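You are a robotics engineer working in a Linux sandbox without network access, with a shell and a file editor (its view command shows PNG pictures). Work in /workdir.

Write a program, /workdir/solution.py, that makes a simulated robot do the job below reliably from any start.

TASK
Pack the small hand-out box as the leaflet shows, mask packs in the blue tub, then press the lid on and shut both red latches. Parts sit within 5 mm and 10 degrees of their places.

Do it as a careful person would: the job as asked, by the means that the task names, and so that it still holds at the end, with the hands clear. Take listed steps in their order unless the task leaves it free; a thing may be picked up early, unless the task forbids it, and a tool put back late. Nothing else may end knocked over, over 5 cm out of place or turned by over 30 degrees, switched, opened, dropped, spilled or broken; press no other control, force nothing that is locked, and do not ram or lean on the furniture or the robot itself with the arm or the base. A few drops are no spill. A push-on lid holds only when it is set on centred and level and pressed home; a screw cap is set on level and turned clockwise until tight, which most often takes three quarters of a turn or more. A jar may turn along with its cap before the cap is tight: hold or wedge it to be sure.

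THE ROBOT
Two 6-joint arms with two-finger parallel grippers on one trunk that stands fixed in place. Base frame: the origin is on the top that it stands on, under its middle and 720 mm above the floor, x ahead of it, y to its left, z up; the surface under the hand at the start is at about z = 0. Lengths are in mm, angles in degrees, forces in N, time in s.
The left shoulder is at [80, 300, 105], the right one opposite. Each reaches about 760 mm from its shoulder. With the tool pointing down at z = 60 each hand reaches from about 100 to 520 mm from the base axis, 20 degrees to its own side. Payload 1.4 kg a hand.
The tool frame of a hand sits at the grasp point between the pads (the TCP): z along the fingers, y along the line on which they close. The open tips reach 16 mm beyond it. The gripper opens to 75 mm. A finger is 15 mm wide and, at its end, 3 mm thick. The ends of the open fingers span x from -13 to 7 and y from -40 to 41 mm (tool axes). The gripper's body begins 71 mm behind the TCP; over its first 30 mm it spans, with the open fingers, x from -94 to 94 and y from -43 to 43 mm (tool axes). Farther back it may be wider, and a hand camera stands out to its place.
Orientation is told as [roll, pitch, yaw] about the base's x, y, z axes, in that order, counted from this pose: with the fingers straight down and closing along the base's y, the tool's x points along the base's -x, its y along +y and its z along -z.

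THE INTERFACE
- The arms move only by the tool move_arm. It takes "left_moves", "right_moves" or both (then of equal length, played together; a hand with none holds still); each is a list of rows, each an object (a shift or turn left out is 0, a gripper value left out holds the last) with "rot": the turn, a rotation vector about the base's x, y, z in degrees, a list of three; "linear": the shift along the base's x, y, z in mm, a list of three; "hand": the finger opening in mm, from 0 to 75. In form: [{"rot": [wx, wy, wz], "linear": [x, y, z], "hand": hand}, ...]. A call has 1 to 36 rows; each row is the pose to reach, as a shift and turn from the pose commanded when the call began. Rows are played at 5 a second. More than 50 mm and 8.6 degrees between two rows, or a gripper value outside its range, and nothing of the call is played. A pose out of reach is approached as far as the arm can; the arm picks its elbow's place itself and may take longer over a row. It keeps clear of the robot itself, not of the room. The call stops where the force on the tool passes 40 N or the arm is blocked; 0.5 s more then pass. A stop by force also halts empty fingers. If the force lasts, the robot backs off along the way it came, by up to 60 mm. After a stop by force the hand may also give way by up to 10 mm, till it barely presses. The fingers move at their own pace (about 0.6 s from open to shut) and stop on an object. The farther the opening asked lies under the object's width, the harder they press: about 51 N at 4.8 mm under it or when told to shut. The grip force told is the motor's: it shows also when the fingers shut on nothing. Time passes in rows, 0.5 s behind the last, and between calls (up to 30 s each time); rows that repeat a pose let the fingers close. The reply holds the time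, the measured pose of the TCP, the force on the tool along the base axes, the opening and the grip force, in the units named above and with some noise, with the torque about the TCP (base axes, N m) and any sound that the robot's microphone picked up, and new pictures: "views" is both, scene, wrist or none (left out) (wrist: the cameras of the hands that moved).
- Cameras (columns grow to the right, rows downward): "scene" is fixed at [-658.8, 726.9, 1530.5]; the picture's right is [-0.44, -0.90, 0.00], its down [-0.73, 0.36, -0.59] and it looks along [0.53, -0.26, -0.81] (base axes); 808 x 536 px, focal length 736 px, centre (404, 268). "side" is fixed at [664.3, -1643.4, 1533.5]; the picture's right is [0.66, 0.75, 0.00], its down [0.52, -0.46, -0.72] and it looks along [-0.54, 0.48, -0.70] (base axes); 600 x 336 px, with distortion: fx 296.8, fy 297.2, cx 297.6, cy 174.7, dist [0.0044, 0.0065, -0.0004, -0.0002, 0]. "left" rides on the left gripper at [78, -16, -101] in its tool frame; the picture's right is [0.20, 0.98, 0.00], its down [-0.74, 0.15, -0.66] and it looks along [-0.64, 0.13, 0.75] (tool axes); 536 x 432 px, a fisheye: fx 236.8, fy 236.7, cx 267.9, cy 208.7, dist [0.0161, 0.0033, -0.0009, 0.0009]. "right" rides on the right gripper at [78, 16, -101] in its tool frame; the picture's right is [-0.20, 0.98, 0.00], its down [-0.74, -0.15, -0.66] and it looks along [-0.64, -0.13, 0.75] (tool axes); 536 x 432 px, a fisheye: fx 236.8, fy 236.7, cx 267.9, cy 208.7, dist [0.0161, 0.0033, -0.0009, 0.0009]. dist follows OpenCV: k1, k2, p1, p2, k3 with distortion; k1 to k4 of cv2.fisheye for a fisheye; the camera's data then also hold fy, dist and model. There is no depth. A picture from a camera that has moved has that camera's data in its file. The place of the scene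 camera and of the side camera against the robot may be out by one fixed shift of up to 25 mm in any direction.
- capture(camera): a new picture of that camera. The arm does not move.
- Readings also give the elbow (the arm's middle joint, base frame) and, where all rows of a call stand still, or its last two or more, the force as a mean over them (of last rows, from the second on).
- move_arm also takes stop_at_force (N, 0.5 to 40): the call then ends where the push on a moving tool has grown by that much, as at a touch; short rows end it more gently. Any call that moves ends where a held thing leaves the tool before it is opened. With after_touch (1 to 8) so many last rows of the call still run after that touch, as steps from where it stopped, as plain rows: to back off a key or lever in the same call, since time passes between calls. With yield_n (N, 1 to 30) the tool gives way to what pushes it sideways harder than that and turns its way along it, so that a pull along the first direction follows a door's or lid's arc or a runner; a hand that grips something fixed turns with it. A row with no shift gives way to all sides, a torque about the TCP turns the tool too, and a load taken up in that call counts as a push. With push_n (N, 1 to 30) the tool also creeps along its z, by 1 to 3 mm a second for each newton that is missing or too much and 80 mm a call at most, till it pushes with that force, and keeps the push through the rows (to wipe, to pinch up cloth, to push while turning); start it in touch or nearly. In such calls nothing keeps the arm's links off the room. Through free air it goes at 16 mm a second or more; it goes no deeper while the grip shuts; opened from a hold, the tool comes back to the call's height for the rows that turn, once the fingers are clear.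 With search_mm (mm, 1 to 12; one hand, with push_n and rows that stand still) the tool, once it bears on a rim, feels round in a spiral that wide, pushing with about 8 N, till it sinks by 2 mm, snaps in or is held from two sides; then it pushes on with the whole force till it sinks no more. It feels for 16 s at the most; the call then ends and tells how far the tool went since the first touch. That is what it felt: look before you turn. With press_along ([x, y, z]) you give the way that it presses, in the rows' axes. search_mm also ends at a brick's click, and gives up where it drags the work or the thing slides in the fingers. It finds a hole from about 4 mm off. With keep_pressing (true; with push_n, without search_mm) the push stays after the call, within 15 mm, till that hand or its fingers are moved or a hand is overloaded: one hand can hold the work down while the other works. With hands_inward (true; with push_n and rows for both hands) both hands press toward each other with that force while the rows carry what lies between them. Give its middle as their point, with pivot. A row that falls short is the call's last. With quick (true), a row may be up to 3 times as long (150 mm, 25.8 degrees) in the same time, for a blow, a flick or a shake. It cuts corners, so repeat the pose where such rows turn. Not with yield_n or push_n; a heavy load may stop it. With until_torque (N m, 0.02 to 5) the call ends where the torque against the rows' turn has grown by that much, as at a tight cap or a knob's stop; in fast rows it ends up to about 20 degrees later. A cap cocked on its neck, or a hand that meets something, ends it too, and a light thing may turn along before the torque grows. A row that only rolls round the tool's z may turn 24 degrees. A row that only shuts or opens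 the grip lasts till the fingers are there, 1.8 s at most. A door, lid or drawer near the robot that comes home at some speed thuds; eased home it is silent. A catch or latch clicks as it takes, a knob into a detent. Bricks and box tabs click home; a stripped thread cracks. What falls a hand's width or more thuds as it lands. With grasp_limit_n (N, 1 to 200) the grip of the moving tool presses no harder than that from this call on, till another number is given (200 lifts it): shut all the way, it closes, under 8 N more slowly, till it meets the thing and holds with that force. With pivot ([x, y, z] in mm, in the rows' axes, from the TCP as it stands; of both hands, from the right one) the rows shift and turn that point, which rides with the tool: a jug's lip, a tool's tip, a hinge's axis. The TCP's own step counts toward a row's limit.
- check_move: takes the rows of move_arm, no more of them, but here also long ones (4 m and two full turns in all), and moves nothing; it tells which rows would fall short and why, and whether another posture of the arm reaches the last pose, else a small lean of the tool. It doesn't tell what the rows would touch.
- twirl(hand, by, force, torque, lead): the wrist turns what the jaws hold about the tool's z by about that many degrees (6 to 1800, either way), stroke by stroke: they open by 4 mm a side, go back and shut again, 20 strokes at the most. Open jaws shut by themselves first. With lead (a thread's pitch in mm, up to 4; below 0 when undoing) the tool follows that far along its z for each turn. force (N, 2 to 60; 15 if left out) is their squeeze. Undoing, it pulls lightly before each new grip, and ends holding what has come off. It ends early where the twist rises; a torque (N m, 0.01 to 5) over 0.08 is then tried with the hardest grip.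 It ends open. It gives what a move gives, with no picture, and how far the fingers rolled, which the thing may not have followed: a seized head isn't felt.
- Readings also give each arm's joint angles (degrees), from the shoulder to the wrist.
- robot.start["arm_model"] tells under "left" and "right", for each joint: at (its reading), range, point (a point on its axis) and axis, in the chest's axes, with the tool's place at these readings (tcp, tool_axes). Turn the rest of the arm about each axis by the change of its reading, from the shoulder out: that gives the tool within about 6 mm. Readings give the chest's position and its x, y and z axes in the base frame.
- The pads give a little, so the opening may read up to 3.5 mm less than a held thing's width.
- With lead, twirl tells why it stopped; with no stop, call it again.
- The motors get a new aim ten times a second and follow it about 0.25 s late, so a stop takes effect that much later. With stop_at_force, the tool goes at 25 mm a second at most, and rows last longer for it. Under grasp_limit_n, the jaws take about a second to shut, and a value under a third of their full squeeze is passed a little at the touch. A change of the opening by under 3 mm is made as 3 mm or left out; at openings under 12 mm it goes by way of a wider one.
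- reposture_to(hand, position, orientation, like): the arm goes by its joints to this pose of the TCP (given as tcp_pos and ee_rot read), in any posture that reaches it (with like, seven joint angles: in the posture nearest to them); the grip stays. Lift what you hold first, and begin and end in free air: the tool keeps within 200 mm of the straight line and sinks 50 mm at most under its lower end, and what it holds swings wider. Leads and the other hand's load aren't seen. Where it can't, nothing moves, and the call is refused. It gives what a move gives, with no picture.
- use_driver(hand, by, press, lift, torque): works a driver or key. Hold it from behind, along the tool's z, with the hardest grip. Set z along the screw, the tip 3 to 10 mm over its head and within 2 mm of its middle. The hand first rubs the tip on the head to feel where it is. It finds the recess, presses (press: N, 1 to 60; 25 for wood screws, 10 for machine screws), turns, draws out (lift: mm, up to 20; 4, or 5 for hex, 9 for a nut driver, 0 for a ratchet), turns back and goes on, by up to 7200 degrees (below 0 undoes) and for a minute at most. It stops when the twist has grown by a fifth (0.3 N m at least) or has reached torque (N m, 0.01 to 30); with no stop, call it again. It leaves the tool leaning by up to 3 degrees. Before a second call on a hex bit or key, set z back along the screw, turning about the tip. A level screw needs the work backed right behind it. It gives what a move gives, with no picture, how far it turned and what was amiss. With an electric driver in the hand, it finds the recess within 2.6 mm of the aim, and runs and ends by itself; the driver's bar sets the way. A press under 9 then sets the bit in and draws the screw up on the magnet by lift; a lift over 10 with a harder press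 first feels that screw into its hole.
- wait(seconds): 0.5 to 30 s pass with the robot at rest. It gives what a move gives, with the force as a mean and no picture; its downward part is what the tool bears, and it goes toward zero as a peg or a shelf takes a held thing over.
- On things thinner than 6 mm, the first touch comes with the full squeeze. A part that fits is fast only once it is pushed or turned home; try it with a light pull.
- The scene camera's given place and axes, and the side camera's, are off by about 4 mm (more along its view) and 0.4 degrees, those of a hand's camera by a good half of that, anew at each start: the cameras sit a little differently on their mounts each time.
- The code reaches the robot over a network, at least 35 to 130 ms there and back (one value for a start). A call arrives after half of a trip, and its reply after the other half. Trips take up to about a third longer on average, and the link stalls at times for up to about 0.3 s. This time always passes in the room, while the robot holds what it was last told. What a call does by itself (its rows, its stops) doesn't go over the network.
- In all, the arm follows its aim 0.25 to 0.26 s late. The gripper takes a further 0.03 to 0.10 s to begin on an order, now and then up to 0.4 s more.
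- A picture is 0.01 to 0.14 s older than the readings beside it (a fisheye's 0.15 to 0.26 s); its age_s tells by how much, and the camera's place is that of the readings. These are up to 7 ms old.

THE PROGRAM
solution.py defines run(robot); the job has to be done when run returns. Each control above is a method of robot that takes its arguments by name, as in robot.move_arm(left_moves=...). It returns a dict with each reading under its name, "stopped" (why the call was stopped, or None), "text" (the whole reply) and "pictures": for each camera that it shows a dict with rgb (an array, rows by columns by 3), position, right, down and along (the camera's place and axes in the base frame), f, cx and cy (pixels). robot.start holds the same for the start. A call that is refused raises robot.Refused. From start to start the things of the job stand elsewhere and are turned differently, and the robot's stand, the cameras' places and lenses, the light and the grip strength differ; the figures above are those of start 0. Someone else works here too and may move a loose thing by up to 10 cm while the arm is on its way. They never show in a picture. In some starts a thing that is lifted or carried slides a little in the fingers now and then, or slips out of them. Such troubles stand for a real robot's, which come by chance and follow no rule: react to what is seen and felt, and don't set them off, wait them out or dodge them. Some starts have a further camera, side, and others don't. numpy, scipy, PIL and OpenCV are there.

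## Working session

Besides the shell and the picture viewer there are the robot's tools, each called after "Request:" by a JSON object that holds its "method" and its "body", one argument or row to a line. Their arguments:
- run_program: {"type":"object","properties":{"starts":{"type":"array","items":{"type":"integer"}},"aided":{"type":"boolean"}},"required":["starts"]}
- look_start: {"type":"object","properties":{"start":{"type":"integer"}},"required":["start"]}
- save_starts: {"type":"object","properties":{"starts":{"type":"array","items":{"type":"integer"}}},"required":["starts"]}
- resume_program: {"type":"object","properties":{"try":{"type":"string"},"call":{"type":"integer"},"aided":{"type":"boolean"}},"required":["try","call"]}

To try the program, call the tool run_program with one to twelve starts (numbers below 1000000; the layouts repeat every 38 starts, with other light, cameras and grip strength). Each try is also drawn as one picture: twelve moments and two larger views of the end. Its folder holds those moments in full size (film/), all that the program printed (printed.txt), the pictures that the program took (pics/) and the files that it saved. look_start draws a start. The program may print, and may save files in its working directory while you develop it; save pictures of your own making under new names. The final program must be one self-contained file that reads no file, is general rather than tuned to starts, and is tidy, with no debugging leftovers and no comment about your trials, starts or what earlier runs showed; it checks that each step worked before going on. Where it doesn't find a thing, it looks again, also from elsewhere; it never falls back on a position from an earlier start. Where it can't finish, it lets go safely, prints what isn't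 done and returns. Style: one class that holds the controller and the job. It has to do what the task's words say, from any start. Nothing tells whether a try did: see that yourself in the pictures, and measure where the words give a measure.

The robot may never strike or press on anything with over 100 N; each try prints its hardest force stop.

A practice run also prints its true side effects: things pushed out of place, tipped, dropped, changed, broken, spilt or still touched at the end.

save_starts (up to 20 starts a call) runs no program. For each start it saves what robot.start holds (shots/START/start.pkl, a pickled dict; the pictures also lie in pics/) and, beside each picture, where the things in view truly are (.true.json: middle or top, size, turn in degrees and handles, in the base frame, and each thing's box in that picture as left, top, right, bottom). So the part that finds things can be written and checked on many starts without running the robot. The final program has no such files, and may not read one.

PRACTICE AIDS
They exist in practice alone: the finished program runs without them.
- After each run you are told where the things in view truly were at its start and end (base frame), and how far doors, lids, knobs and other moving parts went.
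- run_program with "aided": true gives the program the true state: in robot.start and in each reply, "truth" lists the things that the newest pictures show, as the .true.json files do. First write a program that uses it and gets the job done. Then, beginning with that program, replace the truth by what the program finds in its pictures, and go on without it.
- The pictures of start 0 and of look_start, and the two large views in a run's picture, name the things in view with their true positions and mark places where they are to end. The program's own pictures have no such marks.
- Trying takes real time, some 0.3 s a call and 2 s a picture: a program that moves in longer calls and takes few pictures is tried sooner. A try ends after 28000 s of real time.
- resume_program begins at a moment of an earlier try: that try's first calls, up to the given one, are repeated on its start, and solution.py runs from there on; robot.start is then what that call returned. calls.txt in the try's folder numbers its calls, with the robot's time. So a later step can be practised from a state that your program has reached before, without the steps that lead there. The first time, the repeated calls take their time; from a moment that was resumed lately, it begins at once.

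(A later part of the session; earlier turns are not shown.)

```bash
cd /workdir/dev; cat see.py
```

```text
from shapes import *

# ---------------------------------------------------------------- pictures

ROWS = 304


def hull(V, eye):
    """Those of the points V that make their outline as seen from eye, in order."""
    d = unit(V.mean(0) - eye)
    u = unit(np.cross(d, (0.31, 0.52, 0.8)))
    Q = (V - eye) @ np.column_stack([u, np.cross(d, u), d])
    order = cv2.convexHull((1000 * Q[:, :2] / np.maximum(Q[:, 2:], 1)).astype(np.float32), returnPoints=False).ravel()
    return np.r_[order, order[0]]


def spread(V, order, step):
    """Evenly spaced places along a polyline: the two ends of each one's segment and its share of it."""
    a, b = order[:-1], order[1:]
    length = norm(V[b] - V[a])
    run = np.r_[0, np.cumsum(length)]
    n = max(1, int(run[-1] / step))
    s = (np.arange(n) + 0.5) * run[-1] / n
    k = np.searchsorted(run, s) - 1
    return a[k], b[k], ((s - run[k]) / length[k])[:, None]


def sample(image, uv):
    uv = uv.astype(np.float32)
    if uv.ndim == 2:
        return sample(image, uv[:, None])[:, 0]
    return cv2.remap(image, uv[..., 0], uv[..., 1], cv2.INTER_LINEAR, borderMode=cv2.BORDER_CONSTANT)


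def ramp(x, low, high):
    return np.clip((x - low) / (high - low), 0, 1)


class Shot:
    """A hand camera's picture: its lens, its colour maps and the arm's readings."""

    def __init__(self, hand, reply):
        pic = reply['pictures'][hand]
        self.hand, self.width = hand, reply[hand + '_width']
        self.q = ik(hand, read_pose(reply, hand))
        self.focal, self.centre = np.array([pic['f'], pic['fy']]), np.array([pic['cx'], pic['cy']])
        self.dist = np.r_[np.array(pic['dist'])[::-1], 1]
        self.rgb = pic['rgb'][:ROWS]
        self.slack = np.zeros(6)
        self.T = self.tool = self.clear = self.maps = self.patches = None

    def pixels(self, Q):
        r = np.hypot(Q[..., 0], Q[..., 1]) + 1e-9
        angle = np.arctan2(r, Q[..., 2])
        bent = angle * np.polyval(self.dist, np.minimum(angle * angle, 2.5))
        return Q[..., :2] * (bent / r)[..., None] * self.focal + self.centre

    def project(self, P):
        return self.pixels((P - self.T[:3, 3]) @ self.T[:3, :3])

    def sees(self, uv):
        return sample(self.clear, uv) > 0.9

    def mask_hand(self):
        """Marks the pixels that lie in the lens's circle and not on the hand."""
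        hidden = np.zeros(self.rgb.shape[:2], np.uint8)
        eye = apply(inv(self.tool), self.T[:3, 3])
        for V in [finger(self.width, s, k) for s in (1, -1) for k in range(3)] + [corners(slab(-90, 10, -48, 48, -75, -60))]:
            a, b, f = spread(V, hull(V, eye), 2.0)
            cv2.fillPoly(hidden, [self.project(apply(self.tool, V[a] + (V[b] - V[a]) * f)).astype(np.int32)], 1)
        clear = np.zeros_like(hidden)
        cv2.circle(clear, tuple(self.centre.astype(int)), 260, 1, -1)
        clear[:2] = clear[-2:] = 0
        self.clear = (clear * (1 - cv2.dilate(hidden, np.ones((9, 9), np.uint8)))).astype(np.float32)

    def table_colours(self):
        x, y = np.meshgrid(np.arange(100, 520, 12.0), np.arange(-450, 600, 12.0))
        uv = self.project(np.c_[x.ravel(), y.ravel(), np.zeros(x.size)])
        uv = uv[self.sees(uv)]
        return sample(cv2.blur(self.rgb, (3, 3)), uv).astype(float) if len(uv) else np.zeros((0, 3))

    def develop(self, tint):
        """Contrast maps to find edges in, and maps of how much each pixel looks like each kind of thing."""
        image = cv2.GaussianBlur(self.rgb.astype(np.float32), (0, 0), 0.7) / tint.astype(np.float32)
        level = np.percentile(image.mean(2)[self.clear > 0], 75)
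        R, G, B = cv2.split(image / np.float32(level))
        Y = (R + G + B) / 3
        near, wide = cv2.GaussianBlur(Y, (0, 0), 3) + 0.1, cv2.GaussianBlur(Y, (0, 0), 10) + 0.1
        self.maps = [Y / wide, (G - R - 2 * np.maximum(B - G, 0)) / near, (B - R) / near, (R - B) / near, (R - G) / near,
                     -Y / wide, 3 * Y / wide]
        self.tones = np.dstack([R, G, B]) / near[..., None]
        u, v = (R - G) / (Y + 0.05), (G - B) / (Y + 0.05)
        blue = ramp(-u, 0.08, 0.22) * ramp(-v, 0.03, 0.13)
        self.hues = {GREEN: ramp(-u, 0.15, 0.35) * ramp(v, 0, 0.12), BLUE: blue, DARK: blue,
                     ORANGE: ramp(u, 0.25, 0.45) * ramp(v, 0.17, 0.32), RED: ramp(u, 0.35, 0.65) * ramp(-v, -0.3, -0.17)}
        lights = {GREEN: ramp(Y, 0.15, 0.3), BLUE: ramp(Y, 0.4, 0.6), DARK: ramp(-Y, -0.65, -0.45), ORANGE: ramp(Y, 0.25, 0.45), RED: 1}
        self.patches = {colour: self.hues[colour] * light for colour, light in lights.items()}

    def contrast(self, colour, uv, n, half, offsets):
        """How much each offset along n looks like the end of a patch of that colour or, with a half width, like a bright strip."""
        def at(o):
            return uv[:, None] + n[:, None] * o[..., None]

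        def fall(image, o):
            return sample(image, at(o - 0.8)) - sample(image, at(o + 0.8))

        offsets, image = np.broadcast_to(offsets, (len(uv), len(offsets))), self.maps[colour]
        if half.max() > 0:
            half = np.maximum(half, 1.2)[:, None]
            return np.sqrt(np.maximum(fall(image, offsets + half), 0) * np.maximum(-fall(image, offsets - half), 0))
        found = np.maximum(fall(image, offsets), 0)
        if colour in self.hues and colour != DARK:
            found += 0.35 * norm(fall(self.tones, offsets)) * sample(self.hues[colour], at(offsets - 2.2))
        return found


# ---------------------------------------------------------------- what is where

# An arm's errors: joint zeros, shift and tilt of its foot, the camera's mount, sag, joint gains.
ARM_SPREAD = np.array([1, 1, 1.2, 4, 3, 2.5] + [15, 10, 10, 0.7, 0.8] + [2.6, 2.6, 2.6, 0.25, 0.25, 0.25] + [0.1, 0.1, 0.35] + [0.006] * 6)
ARM_MEAN = np.array([0, 0.4, -0.6, 0, 0, 0] + [0, 0, -2, 0, -0.7] + [0, 0, 0, -0.1, -0.2, 0] + [-0.03, 0.03, 0.3]
                    + [-0.004, -0.001, 0.006, -0.002, 0.005, -0.001])
# What changes in them from one posture to the next.
ARM_DRIFT = np.array([0.06, 0.06, 0.08, 0.15, 0.15, 0.15] + [0.4, 0.4, 0.3] + [0] * 17)
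MOUNT = slice(11, 17)
NA = len(ARM_SPREAD)
SLACK = np.array([0.5, 0.5, 0.5, 0.15, 0.15, 0.15])
STANDING = np.array([12, 12, 0.3, 0.15, 0.15, 8])
EDGE_NOISE = 1.3


def joint_terms(q):
    """How each of the zeros, sags and gains bears on each joint."""
    lean, fore, pitch = np.radians([q[1], q[1] + q[2] - 90, q[1] + q[2] + q[3] - 180])
    wrist = -1.7 * np.sin(pitch)
    elbow = 4.9 * np.cos(fore - 0.24) + wrist
    sag = np.zeros((6, 3))
    sag[1, 0], sag[2, 1], sag[3, 2] = 8.5 * np.sin(lean) + elbow - 8.5, elbow - 5, wrist
    return np.hstack([np.eye(6), np.zeros((6, 11)), sag, np.diag(q - (0, 25, 73, 80, 90, 0))])


def pivoted(T, about):
    """The nudges of T for shifts and for turns about a point, as columns."""
    A = np.eye(6)
    A[:3, 3:] = np.radians(np.cross(np.eye(3), T[:3, 3] - about)).T
    return A


class Thing:
    """Something of the job. T is its pose in the base frame, or in the tool frame of its holder."""

    def __init__(self, kind, T):
        self.kind, self.T = kind, T
        self.holder = self.grip = None
        self.packed = False
        self.marks, self.solids, self.clear_solids = MARKS[kind], SOLIDS[kind], CLEAR_SOLIDS.get(kind, [])
        self.bounds = BOUNDS[kind]


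class Scene:
    """One joint estimate of the arms' errors and the things' poses, fitted to edges in the pictures."""

    def __init__(self, start):
        self.errors = {hand: ARM_MEAN for hand in SIDE}
        self.mount, self.tint, self.greys = {}, {}, {hand: [] for hand in SIDE}
        for hand in SIDE:
            pic = start['pictures'][hand]
            axes = Rotation.from_matrix(np.column_stack([pic['right'], pic['down'], pic['along']])).as_matrix()
            self.mount[hand] = inv(read_pose(start, hand)) @ pose(pic['position'], axes)
        self.things = []
        self.cov = np.diag(np.tile(ARM_SPREAD, 2) ** 2)
        for hand in SIDE:
            A = np.zeros((3, 2 * NA))
            A[:, self.columns(hand)] = self.sensitivity(hand, ik(hand, polar(hand, 0, 340, 130)), np.eye(4))[:3]
            A[:, self.columns(hand)[MOUNT]] = 0
            self.cov = np.linalg.inv(np.linalg.inv(self.cov) + A.T @ A / 5.0 ** 2)

    def columns(self, what):
        if isinstance(what, str):
            return NA * list(SIDE).index(what) + np.arange(NA)
        return 2 * NA + 6 * self.things.index(what) + np.arange(6)

    def add(self, kind, T, spread_=STANDING):
        thing = Thing(kind, T)
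        self.things.append(thing)
        self.cov = np.pad(self.cov, (0, 6))
        self.doubt(thing, spread_)
        return thing

    def remove(self, thing):
        columns = self.columns(thing)
        self.cov = np.delete(np.delete(self.cov, columns, 0), columns, 1)
        self.things.remove(thing)

    def doubt(self, what, by, anew=False):
        columns = self.columns(what)
        if anew:
            self.cov[columns] = self.cov[:, columns] = 0
        self.cov[columns, columns] += np.square(by)

    def loosen(self, things, by, about):
        """Allows that the things have moved as one, by a shift and a turn about a point."""
        A = np.zeros((len(self.cov), 6))
        for thing in things:
            A[self.columns(thing)] = pivoted(thing.T, about)
        self.cov = self.cov + (A * np.square(by)) @ A.T

    def foot(self, hand):
        e, at = self.errors[hand], pose(shoulder(hand))
        return nudge(at, np.r_[e[6:11], 0]) @ inv(at)

    def true_pose(self, hand, q):
        """Where the tool really is when its joints read q."""
        return self.foot(hand) @ fk(hand, q + joint_terms(q) @ self.errors[hand])

    def joints_for(self, hand, T):
        """What the joints read when the tool really is at T."""
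        true = ik(hand, inv(self.foot(hand)) @ T)
        return true - joint_terms(true - self.errors[hand][:6]) @ self.errors[hand]

    def sensitivity(self, hand, q, mount):
        """The nudge of a frame on the tool for each of the arm's errors."""
        terms = joint_terms(q)
        points, axes, tool = chain(hand, q + terms @ self.errors[hand])
        at, R = apply(tool, mount[:3, 3]), tool[:3, :3]
        A = np.vstack([np.radians(np.cross(axes, at - points)).T, axes.T]) @ terms
        A[:3, 6:9], A[3:5, 9:11] = np.eye(3), np.eye(2)
        A[:3, 9:11] = np.radians(np.cross(np.eye(3)[:2], at - points[0])).T
        A[:3, 11:14] = A[3:, 14:17] = R
        return A

    def aim(self, shot):
        shot.tool = nudge(self.true_pose(shot.hand, shot.q), shot.slack)
        shot.T = shot.tool @ nudge(self.mount[shot.hand], self.errors[shot.hand][MOUNT])

    def shot(self, hand, reply):
        shot = Shot(hand, reply)
        self.aim(shot)
        shot.mask_hand()
        colours = shot.table_colours()
        colours = colours[(colours.min(1) > 50) & (colours.max(1) < 250)]
        self.greys[hand].append(colours[::4] / colours[::4].mean(1, keepdims=True))
        greys = np.vstack(self.greys[hand][:12])
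        shot.develop(np.median(greys, 0) if len(greys) > 30 else np.ones(3))
        return shot

    def place(self, thing, shot):
        return shot.tool @ thing.T if thing.holder else thing.T

    def hidden(self, shot, P, owner=None):
        """Which of the points lie behind a solid thing."""
        eye, out = shot.T[:3, 3], np.zeros(len(P), bool)
        for thing in self.things:
            if thing.holder not in (None, shot.hand):
                continue
            back = inv(self.place(thing, shot))
            boxes, start = np.array(thing.solids + thing.clear_solids * (thing.kind == 'lid')), apply(back, eye)
            ray = apply(back, P) - start + 1e-6
            ends = (boxes[None] - start) / ray[:, None, None]
            enter, leave = ends.min(2).max(2), ends.max(2).min(2)
            own = owner == self.things.index(thing)
            behind = (enter < leave) & (leave > 0) & (enter < (1 - np.where(own, 12, 1) / norm(ray))[:, None])
            behind[own, len(thing.solids):] = False
            out |= behind.any(1)
        return out

    def edges(self, shot, things):
        """Points along the things' marks that the shot can show, with the direction across each mark."""
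        eye, parts = shot.T[:3, 3], []
        for thing in things:
            T = self.place(thing, shot)
            local = apply(inv(T), eye)
            if thing.holder not in (None, shot.hand) or norm(local) > (800 if thing.kind == 'box' else 650):
                continue
            for k, (colour, half, V, facing) in enumerate(thing.marks):
                if half < 0 and shot.width > 1:
                    continue
                order = np.arange(len(V)) if half else hull(V, local)
                a, b, f = spread(V, order, 3.0 if colour == ORANGE or half < 0 else 6.0)
                P = V[a] + (V[b] - V[a]) * f
                across = unit(np.cross(V[b] - V[a], P - local))
                if np.sum(across * (P - V.mean(0))) < 0:
                    across = -across
                part = np.c_[P, apply(T, P), across @ T[:3, :3].T,
                             np.tile((self.things.index(thing), colour, half, k), (len(P), 1)), a, b, f]
                parts.append(part[np.sum(unit(P * facing) * unit(local - P), 1) > 0.36] if facing else part)
        E = np.vstack(parts) if parts else np.zeros((0, 16))
        if len(E):
            E = E[shot.sees(shot.project(E[:, 3:6])) | (E[:, 11] < 0)]
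        if len(E):
            E = E[~self.hidden(shot, E[:, 3:6], E[:, 9])]
        uv = shot.project(E[:, 3:6])
        step = shot.project(E[:, 3:6] + E[:, 6:9]) - uv
        return dict(local=E[:, :3], P=E[:, 3:6], across=E[:, 6:9], owner=E[:, 9].astype(int), colour=E[:, 10].astype(int),
                    uv=uv, n=unit(step), scale=norm(step), half=E[:, 11] * norm(step), mark=E[:, 12].astype(int), abf=E[:, 13:])

    def responses(self, shot, e, offsets):
        out = np.zeros((len(e['uv']), len(offsets)), np.float32)
        for colour, strip in set(zip(e['colour'], e['half'] > 0)):
            k = (e['colour'] == colour) & ((e['half'] > 0) == strip)
            out[k] = shot.contrast(colour, e['uv'][k], e['n'][k], e['half'][k], offsets)
        return out

    def measure(self, shot, things, reach):
        """Each edge point with how far off the picture shows it (pixels) and how clearly."""
        e = self.edges(shot, things)
        offsets = np.arange(-reach, reach + 0.1, 0.5)
        found = self.responses(shot, e, offsets)
        rows, last = np.arange(len(found)), len(offsets) - 2
        k = np.clip(np.argmax(found * np.exp(-(offsets / reach) ** 2), 1), 1, last)
        for _ in range(2):
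            k = np.clip(k + np.sign(found[rows, k + 1] - found[rows, k]).clip(0).astype(int) - (found[rows, k - 1] > found[rows, k]), 1, last)
        a, b, c = found[rows, k - 1], found[rows, k], found[rows, k + 1]
        e['off'] = offsets[k] + 0.5 * np.clip(0.5 * (a - c) / np.minimum(a - 2 * b + c, -1e-6), -1, 1)
        e['clarity'] = ramp(b, 0.025, np.where(e['colour'] == GREY, 0.08, 0.16)) * (b >= np.maximum(a, c))
        e['good'] = e['clarity'] * ramp(np.abs(e['off']) / np.maximum(e['scale'], 1.2), 1.6, 0.8)
        return e

    def slopes(self, e, about):
        """Pixels that each edge point moves across its mark for a nudge about a point."""
        g = e['across'] * e['scale'][:, None]
        return np.hstack([g, np.radians(np.cross(e['P'] - about, g))])

    def jacobian(self, shot, e):
        """Pixels that each edge point moves for each unknown; the last six columns are for the shot's own slack."""
        J = np.zeros((len(e['uv']), len(self.cov) + 6))
        arm = self.columns(shot.hand)
        J[:, arm] = -self.slopes(e, shot.T[:3, 3]) @ self.sensitivity(shot.hand, shot.q, self.mount[shot.hand])
        J[:, -6:] = -self.slopes(e, shot.tool[:3, 3])
        for owner in np.unique(e['owner']):
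            thing, k = self.things[owner], np.flatnonzero(e['owner'] == owner)
            slopes = self.slopes(e, self.place(thing, shot)[:3, 3])[k]
            if thing.holder:
                slopes = (slopes.reshape(-1, 3) @ shot.tool[:3, :3]).reshape(-1, 6)
                J[np.ix_(k, np.setdiff1d(np.arange(J.shape[1]), arm[MOUNT]))] = 0
            J[np.ix_(k, self.columns(thing))] = slopes
        return J

    def shift(self, step):
        for hand in SIDE:
            self.errors[hand] = self.errors[hand] + step[self.columns(hand)]
        for thing in self.things:
            thing.T = nudge(thing.T, step[self.columns(thing)])

    def state(self):
        return dict(self.errors), list(self.things), [thing.T for thing in self.things], self.cov.copy()

    def restore(self, state):
        self.errors, self.things, self.cov = dict(state[0]), list(state[1]), state[3].copy()
        for thing, T in zip(self.things, state[2]):
            thing.T = T

    def seek(self, shot, things):
        """Searches all that is still in doubt for the best match with one picture, and goes there."""
        self.aim(shot)
        e = self.edges(shot, things)
        if len(e['uv']) < 12:
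            return
        offsets = np.arange(-40, 40.1, 0.5)
        found = np.minimum(self.responses(shot, e, offsets), np.where(e['colour'] == GREY, 0.15, 0.4)[:, None])
        found = cv2.GaussianBlur(found, (0, 1), 2.5)
        found[:, [0, -1]] = 0
        L = np.linalg.cholesky(self.cov)
        U, S, V = (part[..., :8] if i < 2 else part[:8] for i, part in enumerate(np.linalg.svd(self.jacobian(shot, e)[:, :-6] @ L, False)))
        rng, rows = np.random.default_rng(0), np.arange(len(found))
        tries = np.vstack([np.zeros(8), rng.normal(size=(5000, 8))])
        for width in 0.55 ** np.arange(1, 8):
            at = np.clip(np.round(2 * (tries @ (U * S).T - offsets[0])).astype(int), 0, len(offsets) - 1)
            best = tries[np.argsort(0.05 * np.sum(tries ** 2, 1) - found[rows, at].sum(1))[:40]]
            tries = np.vstack([best, best[rng.integers(0, 40, 1500)] + rng.normal(size=(1500, 8)) * width])
        self.shift(L @ V.T @ best[0])
        self.aim(shot)

    def fit(self, shots, things, reaches=(5, 4, 3, 3), keep=True):
        """Draws the estimate toward the pictures. With keep, what they tell is also counted as known from now on."""
        prior = np.linalg.inv(self.cov)
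        n = len(prior)
        moved = np.concatenate([np.zeros(n)] + [shot.slack for shot in shots])
        for reach in reaches:
            H = np.zeros((len(moved), len(moved)))
            H[:n, :n], H[n:, n:] = prior, np.diag(np.tile(SLACK, len(shots)) ** -2)
            pull = -H @ moved
            for i, shot in enumerate(shots):
                self.aim(shot)
                e = shot.e = self.measure(shot, things, reach)
                J, k = self.jacobian(shot, e), np.r_[:n, n + 6 * i + np.arange(6)]
                weight = e['w'] = e['clarity'] / (1 + (e['off'] / (0.45 * reach)) ** 2) ** 2 / EDGE_NOISE ** 2
                H[np.ix_(k, k)] += J.T @ (J * weight[:, None])
                pull[k] += J.T @ (weight * e['off'])
            step = np.linalg.solve(H, pull)
            moved += step
            self.shift(step)
            for i, shot in enumerate(shots):
                shot.slack = moved[n + 6 * i:n + 6 * i + 6].copy()
                self.aim(shot)
        if keep:
            self.cov = np.linalg.inv(H)[:n, :n]

    def support(self, shots, thing):
        """The share of a thing's edge points that the pictures bear out, and how many of them they could show."""
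        found = [self.measure(shot, [thing], 3) for shot in shots]
        good = np.concatenate([e['good'] for e in found])
        return good.sum() / max(len(good), 1), len(good)

    def snap(self, shots, thing, axes, reaches=(8, 5, 3, 3)):
        """Draws one thing alone toward the pictures. The columns of axes are the nudges that it may take, each as large
        as is likely. Returns how much the pictures speak for the pose that it comes to."""
        moved = np.zeros(axes.shape[1])
        for reach in reaches:
            H, pull, evidence = np.eye(len(moved)), -moved, 0
            for shot in shots:
                e = self.measure(shot, [thing], reach)
                J = self.slopes(e, self.place(thing, shot)[:3, 3])
                J = (J.reshape(-1, 3) @ (shot.tool[:3, :3] if thing.holder else np.eye(3))).reshape(-1, 6) @ axes
                weight = e['clarity'] / (1 + (e['off'] / (0.45 * reach)) ** 2) ** 2 / EDGE_NOISE ** 2
                H, pull = H + J.T @ (J * weight[:, None]), pull + J.T @ (weight * e['off'])
                evidence += np.sum((e['good'] - 0.45) * np.minimum(e['scale'], 1.5))
            step = np.linalg.solve(H, pull)
            moved, thing.T = moved + step, nudge(thing.T, axes @ step)
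        return evidence - 0.5 * moved @ moved
```

```bash
cd /workdir/dev; cat find.py plan.py
```

```text
from see import *

# ---------------------------------------------------------------- finding things

CELL = 3.0
GRID = np.stack(np.meshgrid(np.arange(0, 790, CELL), np.arange(-790, 850, CELL), indexing='ij'), -1)
# What each kind shows from above: colour, height, half length, half width.
TOPS = {'mask': (GREEN, 56, 49, 8.5), 'wipes': (BLUE, 54, 46, 10), 'bottle': (ORANGE, 59, 9, 9),
        'tub': (DARK, 35, 55, 94), 'lid': (RED, 31, 59, 8.5)}
COUNTS = {'tub': 1, 'lid': 1, 'mask': 5, 'wipes': 5, 'bottle': 5}


def plan_view(shots, colour, z, grow=0):
    """One colour's map of the level z, as the shots agree on it."""
    P = np.dstack([GRID, np.full(GRID.shape[:2], z)])
    total, weights = 0, 0.03
    for shot in shots:
        uv, away = shot.project(P), norm(P - shot.T[:3, 3])
        weight = sample(shot.clear, uv) * (300 / np.maximum(away, 250)) ** 2 * (shot.T[2, 3] - z) / away
        patch = sample(shot.patches[colour] * shot.clear, uv)
        if grow:
            patch = cv2.dilate(cv2.blur(patch, (5, 5)), cv2.getStructuringElement(cv2.MORPH_ELLIPSE, (grow, grow)))
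        total, weights = total + weight * patch, weights + weight
    return (total / weights).astype(np.float32)


def peaks(scores, yaws, apart, count, least):
    """The best places in a stack of score maps, one map for each yaw."""
    best, which, out = np.max(scores, 0), np.argmax(scores, 0), []
    while len(out) < count and best.max() > least:
        at = np.unravel_index(np.argmax(best), best.shape)
        out.append((best[at], flat(*GRID[at], yaws[which[at]])))
        best[norm(GRID - GRID[at]) < apart] = 0
    return out


def patch_places(shots, colour, z, length, width, count):
    """Places where a rectangle of one colour stands out at the level z."""
    view, yaws = plan_view(shots, colour, z), np.arange(0, 180, 180 if length == width else 5)
    n = int((np.hypot(length, width) + 12) / CELL)
    around = np.stack(np.meshgrid(*[np.arange(-n, n + 1) * CELL] * 2, indexing='ij'), -1)
    scores = []
    for yaw in yaws:
        outside = np.max(np.abs(around @ rz(yaw)[:2, :2]) - (length, width), -1)
        inner, rim = ramp(-outside, 0, 3), ramp(outside, 1, 4) * (outside < 12)
        scores.append(cv2.filter2D(view, -1, inner / inner.sum() - 0.7 * rim / rim.sum(), borderType=cv2.BORDER_CONSTANT))
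    return peaks(scores, yaws, max(min(length, width) + 12, 0.6 * length), count, 0.15)


def box_places(shots):
    """Places with a red latch at either end."""
    view = cv2.GaussianBlur(plan_view(shots, RED, 62, 9), (0, 0), 4)
    yaws = np.arange(0, 180, 2)
    ends = [[sample(view, (GRID - GRID[0, 0] + s * 175 * rz(yaw)[:2, 0])[..., ::-1] / CELL) for s in (1, -1)] for yaw in yaws]
    return peaks([np.sqrt(a * b) for a, b in ends], yaws, 50, 3, 0.1)


class Finder(Scene):
    """A scene that can also find its things."""

    def richest(self, shots, things):
        for shot in shots:
            self.aim(shot)
        counts = [np.sum(self.edges(shot, things)['scale']) for shot in shots]
        return [shots[i] for i in np.argsort(counts)[::-1] if counts[i] > 0]

    def find_box(self, shots):
        """Finds the box, and with it the greater part of the arms' errors."""
        before, tried = self.state(), []
        for _, T in box_places(shots):
            for turn in (0, 180):
                box = self.add('box', T @ flat(0, 0, turn), [15, 15, 0.3, 0.1, 0.1, 4])
                loose, good = self.cov.copy(), self.richest(shots, [box])[:8]
                for shot in good:
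                    shot.slack = np.zeros(6)
                    self.seek(shot, [box])
                    if shot is good[0]:
                        self.seek(shot, [box])
                    self.fit([shot], [box], (5, 4, 3), keep=self.support([shot], box)[0] > 0.4)
                self.cov = loose
                self.fit(good, [box], (4, 3), keep=False)
                tried.append((self.support(good, box)[0], self.state()))
                self.restore(before)
            if max(score for score, _ in tried) > 0.6:
                break
        if not tried:
            return None
        score, state = max(tried, key=lambda found: found[0])
        if score < 0.4:
            return None
        self.restore(state)
        for shot in shots:
            shot.slack = np.zeros(6)
            self.aim(shot)
        return self.things[-1]

    def clashes(self, thing):
        """Whether a thing would share table room with another."""
        low, high = thing.bounds
        points = apply(thing.T, low + (high - low) * (0.12 + 0.19 * np.indices((5, 5, 5)).reshape(3, -1).T))
        for other in self.things:
            if other is not thing and not other.holder:
                at = apply(inv(other.T), points)
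                if np.all((at > other.bounds[0]) & (at < other.bounds[1]), 1).any():
                    return True
        return False

    def find(self, shots, kind):
        """Adds the things of a kind that are still missing, as far as the shots show them."""
        missing = COUNTS[kind] - sum(thing.kind == kind for thing in self.things)
        found = []
        for score, T in patch_places(shots, *TOPS[kind], 3 * COUNTS[kind] + 2) if missing else []:
            before = self.state()
            thing = self.add(kind, T, STANDING / (2, 2, 1, 1, 1, 2))
            good = [] if self.clashes(thing) else self.richest(shots, [thing])[:5]
            if good:
                slack = [shot.slack for shot in good]
                self.fit(good, [thing], (6, 4, 3), keep=False)
                found.append((score + self.support(good, thing)[0], thing.T, score))
                for shot, old in zip(good, slack):
                    shot.slack = old
            self.restore(before)
        found.sort(key=lambda f: -f[0])
        self.found = (kind, [(round(float(f[2]), 2), round(float(f[0] - f[2]), 2)) for f in found][:missing + 1])  #D
        for score, T, _ in found:
            if missing and score > 1.2:
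                thing = self.add(kind, T)
                if self.clashes(thing):
                    self.remove(thing)
                else:
                    missing -= 1
        for shot in shots:
            self.aim(shot)

    def follow(self, shot):
        """Updates the estimate from a new picture. Returns the things that should show in it and don't."""
        self.doubt(shot.hand, ARM_DRIFT)
        before, lost = self.state(), []
        for _ in range(2):
            self.restore(before)
            shot.slack, things = np.zeros(6), [thing for thing in self.things if thing not in lost]
            self.seek(shot, things)
            self.fit([shot], things)
            e = self.measure(shot, things, 3)
            shares = {self.things[k]: (e['good'][e['owner'] == k].mean(), np.sum(e['scale'][e['owner'] == k])) for k in np.unique(e['owner'])}
            gone = [thing for thing, (share, amount) in shares.items() if share < 0.3 and amount > 14 and not thing.holder]
            shot.shares = shares  #D
            lost += gone
            if not gone:
                break
        return lost

    def slid(self, shot, thing):
        """Checks whether a held thing has slid or swung between the pads, and follows it if so."""
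        start, at, tried = thing.T, apply(thing.T, thing.grip.at), []
        for swing, sink in [(0, 0)] + [(a, z) for a in range(-48, 49, 8) for z in (0, 6) if a or z]:
            thing.T = pose(at + UP * sink, ry(swing)) @ pose(-at) @ start
            evidence = self.snap([shot], thing, pivoted(thing.T, at) * (4, 0.4, 4, 0.5, 4, 0.5))
            tried.append((evidence - 4 * bool(swing or sink), thing.T))
        thing.T = max(tried, key=lambda found: found[0])[1]
        moved = gap(thing.T, start)
        shot.tried = [(round(float(e)), round(gap(T, start)[4])) for e, T in tried]  #D
        if abs(moved[4]) < 5 and norm(moved[:3]) < 5:
            thing.T = start
            return False
        self.doubt(thing, np.full(6, 0.05), anew=True)
        self.loosen([thing], (2, 0.5, 2, 0.8, 3, 0.8), at)
        return True

    def grasp(self, thing, hand, tool, grip):
        """The pads have closed on a thing: they have centred it and turned it to lie flat on them."""
        T = inv(tool) @ thing.T
        at, across = apply(T, grip.at), T[:3, :3] @ grip.across
        turn = Rotation.align_vectors([(0, np.sign(across[1]), 0)], [across])[0].as_matrix()
        thing.T, thing.holder, thing.grip = pose(at * (1, 0, 1), turn) @ pose(-at) @ T, hand, grip
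        self.doubt(thing, np.full(6, 0.05), anew=True)
        self.loosen([thing], (1.2, 0.5, 1.2, 0.8, 1.5, 0.8), apply(thing.T, grip.at))

    def release(self, thing, tool, doubt):
        thing.T, thing.holder = tool @ thing.T, None
        self.doubt(thing, doubt, anew=True)
from find import *

# ---------------------------------------------------------------- planning

# How far each kind goes straight down into its place.
ENTRY = {'tub': 50.0, 'mask': 46.0, 'wipes': 30.0, 'bottle': 30.0, 'lid': 14.0}
# The gap at each pad on the way to a thing and after letting it go.
OPEN, RELEASE = 7.0, 3.0
TIP = 16.5
# How far hand and load keep above all else on their way over the table.
HEADROOM = 16.0
# How far the hand may lean across its closing line when it takes a thing; the thing then tips to meet the pads.
LEANS = {'tub': (0, 12, 22, 32, 42), 'mask': (0, -12, 12, -22, 22, -32, 32), 'bottle': (0,), 'lid': (0, -10, 10)}
LEANS['wipes'] = LEANS['mask']
DRAG_LEANS = (0, -12, 12, -24, 24, -34, 34, -44, 44)
# The camera mast and the arms' feet.
FIXTURES = [slab(-50, 50, -50, 50, 0, 95), slab(-90, 20, -22, 22, 0, 700)] + [
    b + (60, y, 0) for y in (-300, 300) for b in (slab(-40, 40, -105, 105, 0, 22), slab(-55, 55, -55, 55, 0, 140))]


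class Grip:
    """A way to take a thing: the tool's pose G in the thing's frame, and the thickness between the pads.
    The fingertips pass the point at by depth. A bar, which has no wall below it, is taken less deep when the hand leans."""

    def __init__(self, at, yaw, tilt, thickness, cost, depth, flip=0, bar=False):
        self.at, self.across = np.array(at, float), rz(yaw)[:, 1]
        self.G = pose(at, rz(yaw + flip) @ ry(tilt) @ DOWN) @ pose((0, 0, depth - TIP))
        self.thickness, self.cost, self.depth, self.bar = thickness, cost + (tilt / 30) ** 2, depth, bar

    def leaning(self, lean):
        return rotv(lean * np.cross(UP, self.across))

    def leaned(self, lean):
        return pose(self.at, self.leaning(lean)) @ pose(-self.at) @ self.G @ pose((0, 0, -self.bar * min(abs(lean) / 4, 5)))

    def opening(self, lean):
        if self.bar:
            return self.thickness + 2 * OPEN
        return (self.thickness + 2 * OPEN + 2 * self.depth * abs(np.sin(np.radians(lean)))) / np.cos(np.radians(lean))


TILTS = np.arange(-42, 43, 7)
GRIPS = {
    'bottle': [Grip((0, 0, 58), 0, t, 17.5, 0, 9.5) for t in TILTS],
    'lid': [Grip((x, 0, 31), 0, t, 18, abs(x) / 15, 13.5, bar=True) for t in TILTS for x in (0, -15, 15, -30, 30)],
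    'tub': [Grip((54, y, 37), -90, t, 3, abs(y) / 40, 10.5, f) for t in TILTS[1:-1] for f in (0, 180) for y in np.arange(-72, 73, 18)]
           + [Grip((x, 93, 37), 0, t, 3, 1 + abs(x) / 40, 10.5, f) for t in TILTS[1:-1] for f in (0, 180) for x in (0, -25, 25)],
    **{kind: [Grip((x, 0, 47), 0, t, thickness, (x / 25) ** 2, 11.5) for t in TILTS for x in (0, -17, 17, -32, 32)]
       for kind, thickness in (('mask', 18), ('wipes', 21))},
}


def turns(kind):
    """The turns that leave a thing looking the same."""
    return np.array([flat(0, 0, a) for a in range(0, 360, 15 if kind == 'bottle' else 180)])


def hand_points(width):
    """Points on the hand, each with the room that it wants."""
    along, back, thick = np.array(FINGER).T
    points = []
    for z in (16.5, 10, 4, -2, -9, -16, -23, -30, -38, -46, -54, -70):
        b, t = np.interp(-z, -along, back), np.interp(-z, -along, thick)
        points += [(x, s * (width / 2 + y), z, max(0, -z / 14 - 1)) for x in np.linspace(7, b, 2 + int((7 - b) / 14))
                   for s in (1, -1) for y in ((0, t) if x in (7, b) else (t,))]
    points += [(x, y, -78, 8) for x in (-90, -65, -40, -15, 5) for y in (-40, 0, 40)]
    points += [(80, y, -103, 22) for y in (-14, 14)] + [(35, 0, -108, 20)] + [(-44, 0, z, 48) for z in (-120, -165)]
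    return np.array(points, float)


def thing_points(thing, T):
    """Points round the bottom and the top of a thing at T."""
    low, high = thing.bounds
    V = corners(np.array([low, high if thing.kind != 'lid' else high * (1, 1, 0.3)]))
    parts = [spread(V, np.array([0, 2, 6, 4, 0]) + k, 14.0) for k in (0, 1)]
    P = np.vstack([V] + [V[a] + (V[b] - V[a]) * f for a, b, f in parts])
    return np.c_[apply(T, P), np.zeros(len(P))]


def carried(Ts, points):
    return np.swapaxes(Ts[:, :3, :3] @ points[:, :3].T, 1, 2) + Ts[:, None, :3, 3]


class Room:
    """Solids on the table as upright prisms. One that is as long as it is wide counts as round."""

    def __init__(self, placed):
        self.prisms = []
        for solids, T in [(FIXTURES, np.eye(4))] + placed:
            axis = T[:3, np.argmin(np.abs(T[2, :2]) + (0, 0.2))]
            R = rz(np.degrees(np.arctan2(axis[1], axis[0])))
            for solid in solids:
                P = apply(T, corners(solid)) @ R
                half = np.ptp(P, axis=0)[:2] / 2
                radius = half.min() if np.ptp(half) < 1 else 0
                self.prisms.append((R[:2, :2], (P.max(0) + P.min(0))[:2] / 2, half - radius, radius, P[:, 2].max()))

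    def clearance(self, Ts, points, enough=12.0):
        """For each pose, the least room that the points riding on it have."""
        P = carried(Ts, points)
        low = P[..., 2] - points[:, 3]
        lowest, span = low.min(1), (norm(points[:, :3]) + points[:, 3]).max() + enough
        out = np.minimum(lowest + 1, enough)
        for R, middle, half, radius, top in self.prisms:
            near = np.flatnonzero((lowest < top + enough) & (np.max(np.abs(Ts[:, :2, 3] @ R - middle) - half, 1) < span + radius))
            i, j = np.nonzero(low[near] < top + enough)
            if len(i):
                x, y = (np.abs(P[near[i], j, :2] @ R - middle) - half).T
                aside = np.where((x > 0) & (y > 0), np.hypot(x, y), np.maximum(x, y)) - radius - points[j, 3]
                np.minimum.at(out, near[i], np.maximum(aside, low[near[i], j] - top))
        return out


def leaflet_depth(Ts, points):
    """How deep the points come into the region where the leaflet stands."""
    P = carried(Ts, points)
    return np.max(np.minimum(P[..., 0] + points[:, 3] - 550 - 0.4 * P[..., 2], 200 - P[..., 1]), 1).clip(0)


class Carry:
    """One trip of a thing: who takes it and how, and where it goes. Both turns are of its like turns."""

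    def __init__(self, cost=np.inf, hand=None, thing=None, grip=None, lean=0, turn=None, place=None, end_turn=None, drag=False):
        self.cost, self.hand, self.thing, self.grip, self.lean = cost, hand, thing, grip, lean
        self.turn, self.place, self.end_turn, self.drag = turn, place, end_turn, drag


def cheapest(carries):
    return min(carries, key=lambda carry: carry.cost, default=Carry())


class Planner(Finder):
    """A scene that can also work out how to carry its things."""

    def standing(self, *without):
        return [(t.solids + t.clear_solids, t.T) for t in self.things if not t.holder and t not in without]

    def readings(self, hand, Ts):
        return ik(hand, inv(self.foot(hand)) @ Ts) - self.errors[hand][:6]

    def eased(self, hand, T):
        """T, with the tool pitched outward as far as the wrist needs it."""
        axis = unit(np.cross(T[:3, 3] - shoulder(hand), UP))
        tries = np.tile(T, (45, 1, 1))
        tries[:, :3, :3] = Rotation.from_rotvec(np.outer(np.arange(45), axis), degrees=True).as_matrix() @ T[:3, :3]
        return tries[np.argmax(np.minimum(margin(self.readings(hand, tries)), 2))]

    def aloft(self, hand, T, points):
        """T, raised until the points on the hand are clear of all that stands on the table."""
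        top = max([75] + [apply(t.T, corners(t.bounds))[:, 2].max() for t in self.things if not t.holder])
        for _ in range(3):
            lowest = np.min(apply(T, points[:, :3])[:, 2] - points[:, 3])
            T = self.eased(hand, raised(T, max(top + HEADROOM - lowest, 0)))
        return T

    def climb(self, hand, T, points, least=0):
        """Poses from T straight up."""
        top = self.aloft(hand, raised(T, least), points)
        rises = np.linspace(0, top[2, 3] - T[2, 3], 2 + int((top[2, 3] - T[2, 3]) / 15))[1:-1]
        return [T] + [self.eased(hand, raised(T, rise)) for rise in rises] + [top]

    def route(self, hand, start, goal, points):
        """Tool poses from start to goal: up, across and down, drawing the hand in or out where the way asks for it."""
        up, down = self.climb(hand, start, points), self.climb(hand, goal, points)[::-1]
        a, b = ik(hand, up[-1]), ik(hand, down[0])
        room, found = Room(self.standing()), []
        for k, r in enumerate((None, 380, 300, 220)):
            bend = 0 if r is None else (ik(hand, polar(hand, 0, r, 170, -10)) - (a + b) / 2) * (0, 1, 1, 1, 1, 0)
            shares = np.linspace(0, 1, 3 + int(np.abs(b - a).max() / 6))[1:-1]
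            way = np.array([self.aloft(hand, fk(hand, a + (b - a) * f + bend * np.sin(np.pi * f) ** 0.7), points) for f in shares])
            fault = leaflet_depth(way, points).max() + np.max(12 - room.clearance(way, points)) * 4
            found.append((fault + 6 * k, way))
            if fault < 6:
                break
        return up + list(min(found, key=lambda f: f[0])[1]) + down

    def visit_costs(self, hand, Ts, room, width, straight):
        """What it costs to come down to each of the tool poses; infinite where the arm can't."""
        shape, Ts = Ts.shape[:-2], Ts.reshape(-1, 4, 4)
        q = self.readings(hand, Ts)
        slack = np.minimum(margin(q), margin(self.readings(hand, raised(Ts, straight))))
        cost, points = np.full(len(Ts), np.inf), hand_points(width)
        possible = np.flatnonzero((slack > 2) & (np.abs(q[:, 0]) < 112))
        for k in np.array_split(possible, 1 + len(possible) // 1000) if len(possible) else []:
            clear = room.clearance(Ts[k], points)
            cost[k] = np.where(clear > 1.2, 6 / clear.clip(1) + 4 / slack[k] + (np.maximum(55 - q[k, 2], 0) / 20) ** 2
                               + (q[k, 5] / 130) ** 4 + leaflet_depth(Ts[k], points) / 15, np.inf)
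        return cost.reshape(shape)

    def options(self, hand, kind, places, room, use, width, straight, lean=0):
        """For each place and grip: the cost of the best of the like turns, and that turn."""
        S = turns(kind)
        cost = np.full((len(places), len(GRIPS[kind]), len(S)), np.inf)
        if len(use):
            Ts = np.array(places)[:, None, None] @ S[None, None] @ np.array([GRIPS[kind][g].leaned(lean) for g in use])[None, :, None]
            cost[:, use] = self.visit_costs(hand, Ts, room, width, straight)
        return cost.min(2), S[cost.argmin(2)]

    def takes(self, hand, thing, use, leans):
        """For each grip: the cost of taking a thing where it is, with the best turn and lean."""
        kind = thing.kind
        room = Room(self.standing(thing) + [(thing.solids if kind == 'tub' else thing.clear_solids, thing.T)])
        found = [self.options(hand, kind, [thing.T], room, use, GRIPS[kind][0].opening(lean), 25, lean) for lean in leans]
        cost = np.array([c[0] + (lean / 14) ** 2 for (c, _), lean in zip(found, leans)])
        best = cost.argmin(0)
        return cost.min(0) + [g.cost for g in GRIPS[kind]], [found[i][1][0, g] for g, i in enumerate(best)], np.array(leans)[best]

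    def puts(self, hand, thing, places, use=None, straight=None, lean=0):
        use = range(len(GRIPS[thing.kind])) if use is None else use
        return self.options(hand, thing.kind, places, Room(self.standing(thing)), use, GRIPS[thing.kind][0].thickness + 2 * RELEASE,
                            ENTRY[thing.kind] if straight is None else straight, lean)

    def direct(self, things, places):
        """The cheapest way to carry one of the things to one of the places."""
        kind, found = things[0].kind, []
        for hand in SIDE:
            put, ends = self.puts(hand, things[0], places)
            for thing in things:
                take, starts, leans = self.takes(hand, thing, np.flatnonzero(np.isfinite(put).any(0)), LEANS[kind])
                p, g = np.unravel_index(np.argmin(put + take), put.shape)
                found.append(Carry(put[p, g] + take[g], hand, thing, GRIPS[kind][g], leans[g], starts[g], places[p], ends[p, g]))
        return cheapest(found)

    def free(self, thing, Ts):
        """Which of the poses leave room on the table all round a thing."""
        points = thing_points(thing, np.eye(4))
        points = np.vstack([points, points * (0.5, 0.5, 1, 1)]) * (1, 1, 0, 0) + (0, 0, 20, 0)
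        others = [t for t in self.things if not t.holder and t is not thing]
        room = Room([([b * (1, 1, 9) for b in t.solids + [t.bounds]], t.T) for t in others if t.T[2, 2] > 0.9]
                    + [([t.bounds], raised(t.T, 50)) for t in others if t.T[2, 2] <= 0.9])
        return room.clearance(Ts, points, 20) > 14

    def spots(self, thing):
        """Poses where a thing can be stood for a new grip: on the table and, for the tub, on the empty rack."""
        yaws = {'bottle': [0], 'tub': range(0, 180, 20), 'lid': range(0, 180, 20)}.get(thing.kind, range(0, 180, 30))
        spots = np.array([flat(x, y, a) for x in range(130, 540, 40) for y in range(-400, 600, 40) for a in yaws])
        spots = spots[leaflet_depth(spots, thing_points(thing, np.eye(4))) == 0]
        spots = spots[self.free(thing, spots)]
        box = next(t for t in self.things if t.kind == 'box')
        spots = spots[np.argsort(norm(spots[:, :2, 3] - box.T[:2, 3]) + 0.3 * norm(spots[:, :2, 3] - thing.T[:2, 3]))][:600]
        spots = list(spots[np.random.default_rng(0).permutation(len(spots))[:150]])
        if thing.kind == 'tub' and not any(t.packed for t in self.things):
            spots += [box.T @ flat(14, 0, a, 28.2) for a in (70, 80, 90, 100, 110)]
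        return spots

    def drags(self, thing):
        """Poses to which a thing can be slid toward the arms."""
        ends = []
        for d in [(x, y, 0, 0, 0, a) for x in range(-280, -20, 50) for y in range(-150, 151, 50) for a in range(-60, 61, 20)]:
            way = np.array([nudge(thing.T, np.multiply(d, f)) for f in (0.3, 0.65, 1)])
            ends.append(way)
        ends = np.array(ends)
        return list(ends[self.free(thing, ends.reshape(-1, 4, 4)).reshape(-1, 3).all(1), 2])

    def onward(self, thing, spots, places):
        """What it would cost to carry a thing on from each of the spots."""
        kind, cost = thing.kind, 25 + norm(np.array(spots)[:, :2, 3] - places[0][:2, 3]) / 30
        for hand in SIDE:
            put = self.puts(hand, thing, places)[0].min(0) + [g.cost for g in GRIPS[kind]]
            use = [g for g in np.argsort(put)[:14] if put[g] < np.inf]
            take = self.options(hand, kind, spots, Room(self.standing(thing)), use, GRIPS[kind][0].opening(0), 25)[0]
            cost = np.minimum(cost, (take + put).min(1))
        return cost

    def relay(self, thing, places):
        """The cheapest first trip of a way over a free spot."""
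        kind, spots, found = thing.kind, self.spots(thing), []
        onward = self.onward(thing, spots, places) if spots else None
        for hand in SIDE if spots else []:
            take, starts, leans = self.takes(hand, thing, range(len(GRIPS[kind])), LEANS[kind])
            put, ends = self.puts(hand, thing, spots, [g for g in np.argsort(take)[:24] if take[g] < np.inf], 15)
            total = put + take + onward[:, None]
            p, g = np.unravel_index(np.argmin(total), total.shape)
            found.append(Carry(total[p, g], hand, thing, GRIPS[kind][g], leans[g], starts[g], spots[p], ends[p, g]))
        return cheapest(found)

    def slide(self, thing, places):
        """The cheapest way to draw a thing nearer over the table."""
        kind, ends, found = thing.kind, np.array(self.drags(thing)), []
        if not len(ends):
            return Carry()
        onward = self.onward(thing, ends, places) + np.array([norm(gap(T, thing.T)) for T in ends]) / 100
        for hand in SIDE:
            take, starts, leans = self.takes(hand, thing, range(len(GRIPS[kind])), DRAG_LEANS)
            for g in [g for g in np.argsort(take)[:6] if take[g] < np.inf]:
                tools = ends @ starts[g] @ GRIPS[kind][g].leaned(leans[g])
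                total = self.visit_costs(hand, tools, Room(self.standing(thing)), 35, 20) + onward + take[g] / 2
                p = np.argmin(total)
                found.append(Carry(total[p], hand, thing, GRIPS[kind][g], leans[g], starts[g], ends[p], starts[g], drag=True))
        return cheapest(found)

    def choose(self, things, places):
        """The next trip that brings one of the things to one of the places, or nearer to it."""
        best = self.direct(things, places)
        if best.cost < 11:
            return best
        things = sorted(things, key=lambda t: norm(t.T[:2, 3] - places[0][:2, 3]))
        other = Carry()
        for thing in things:
            if other.cost > 20:
                other = cheapest([other, self.relay(thing, places)] + [self.slide(thing, places) for _ in range(thing.kind == 'lid')])
        return other if other.cost + 3 < best.cost else best
```

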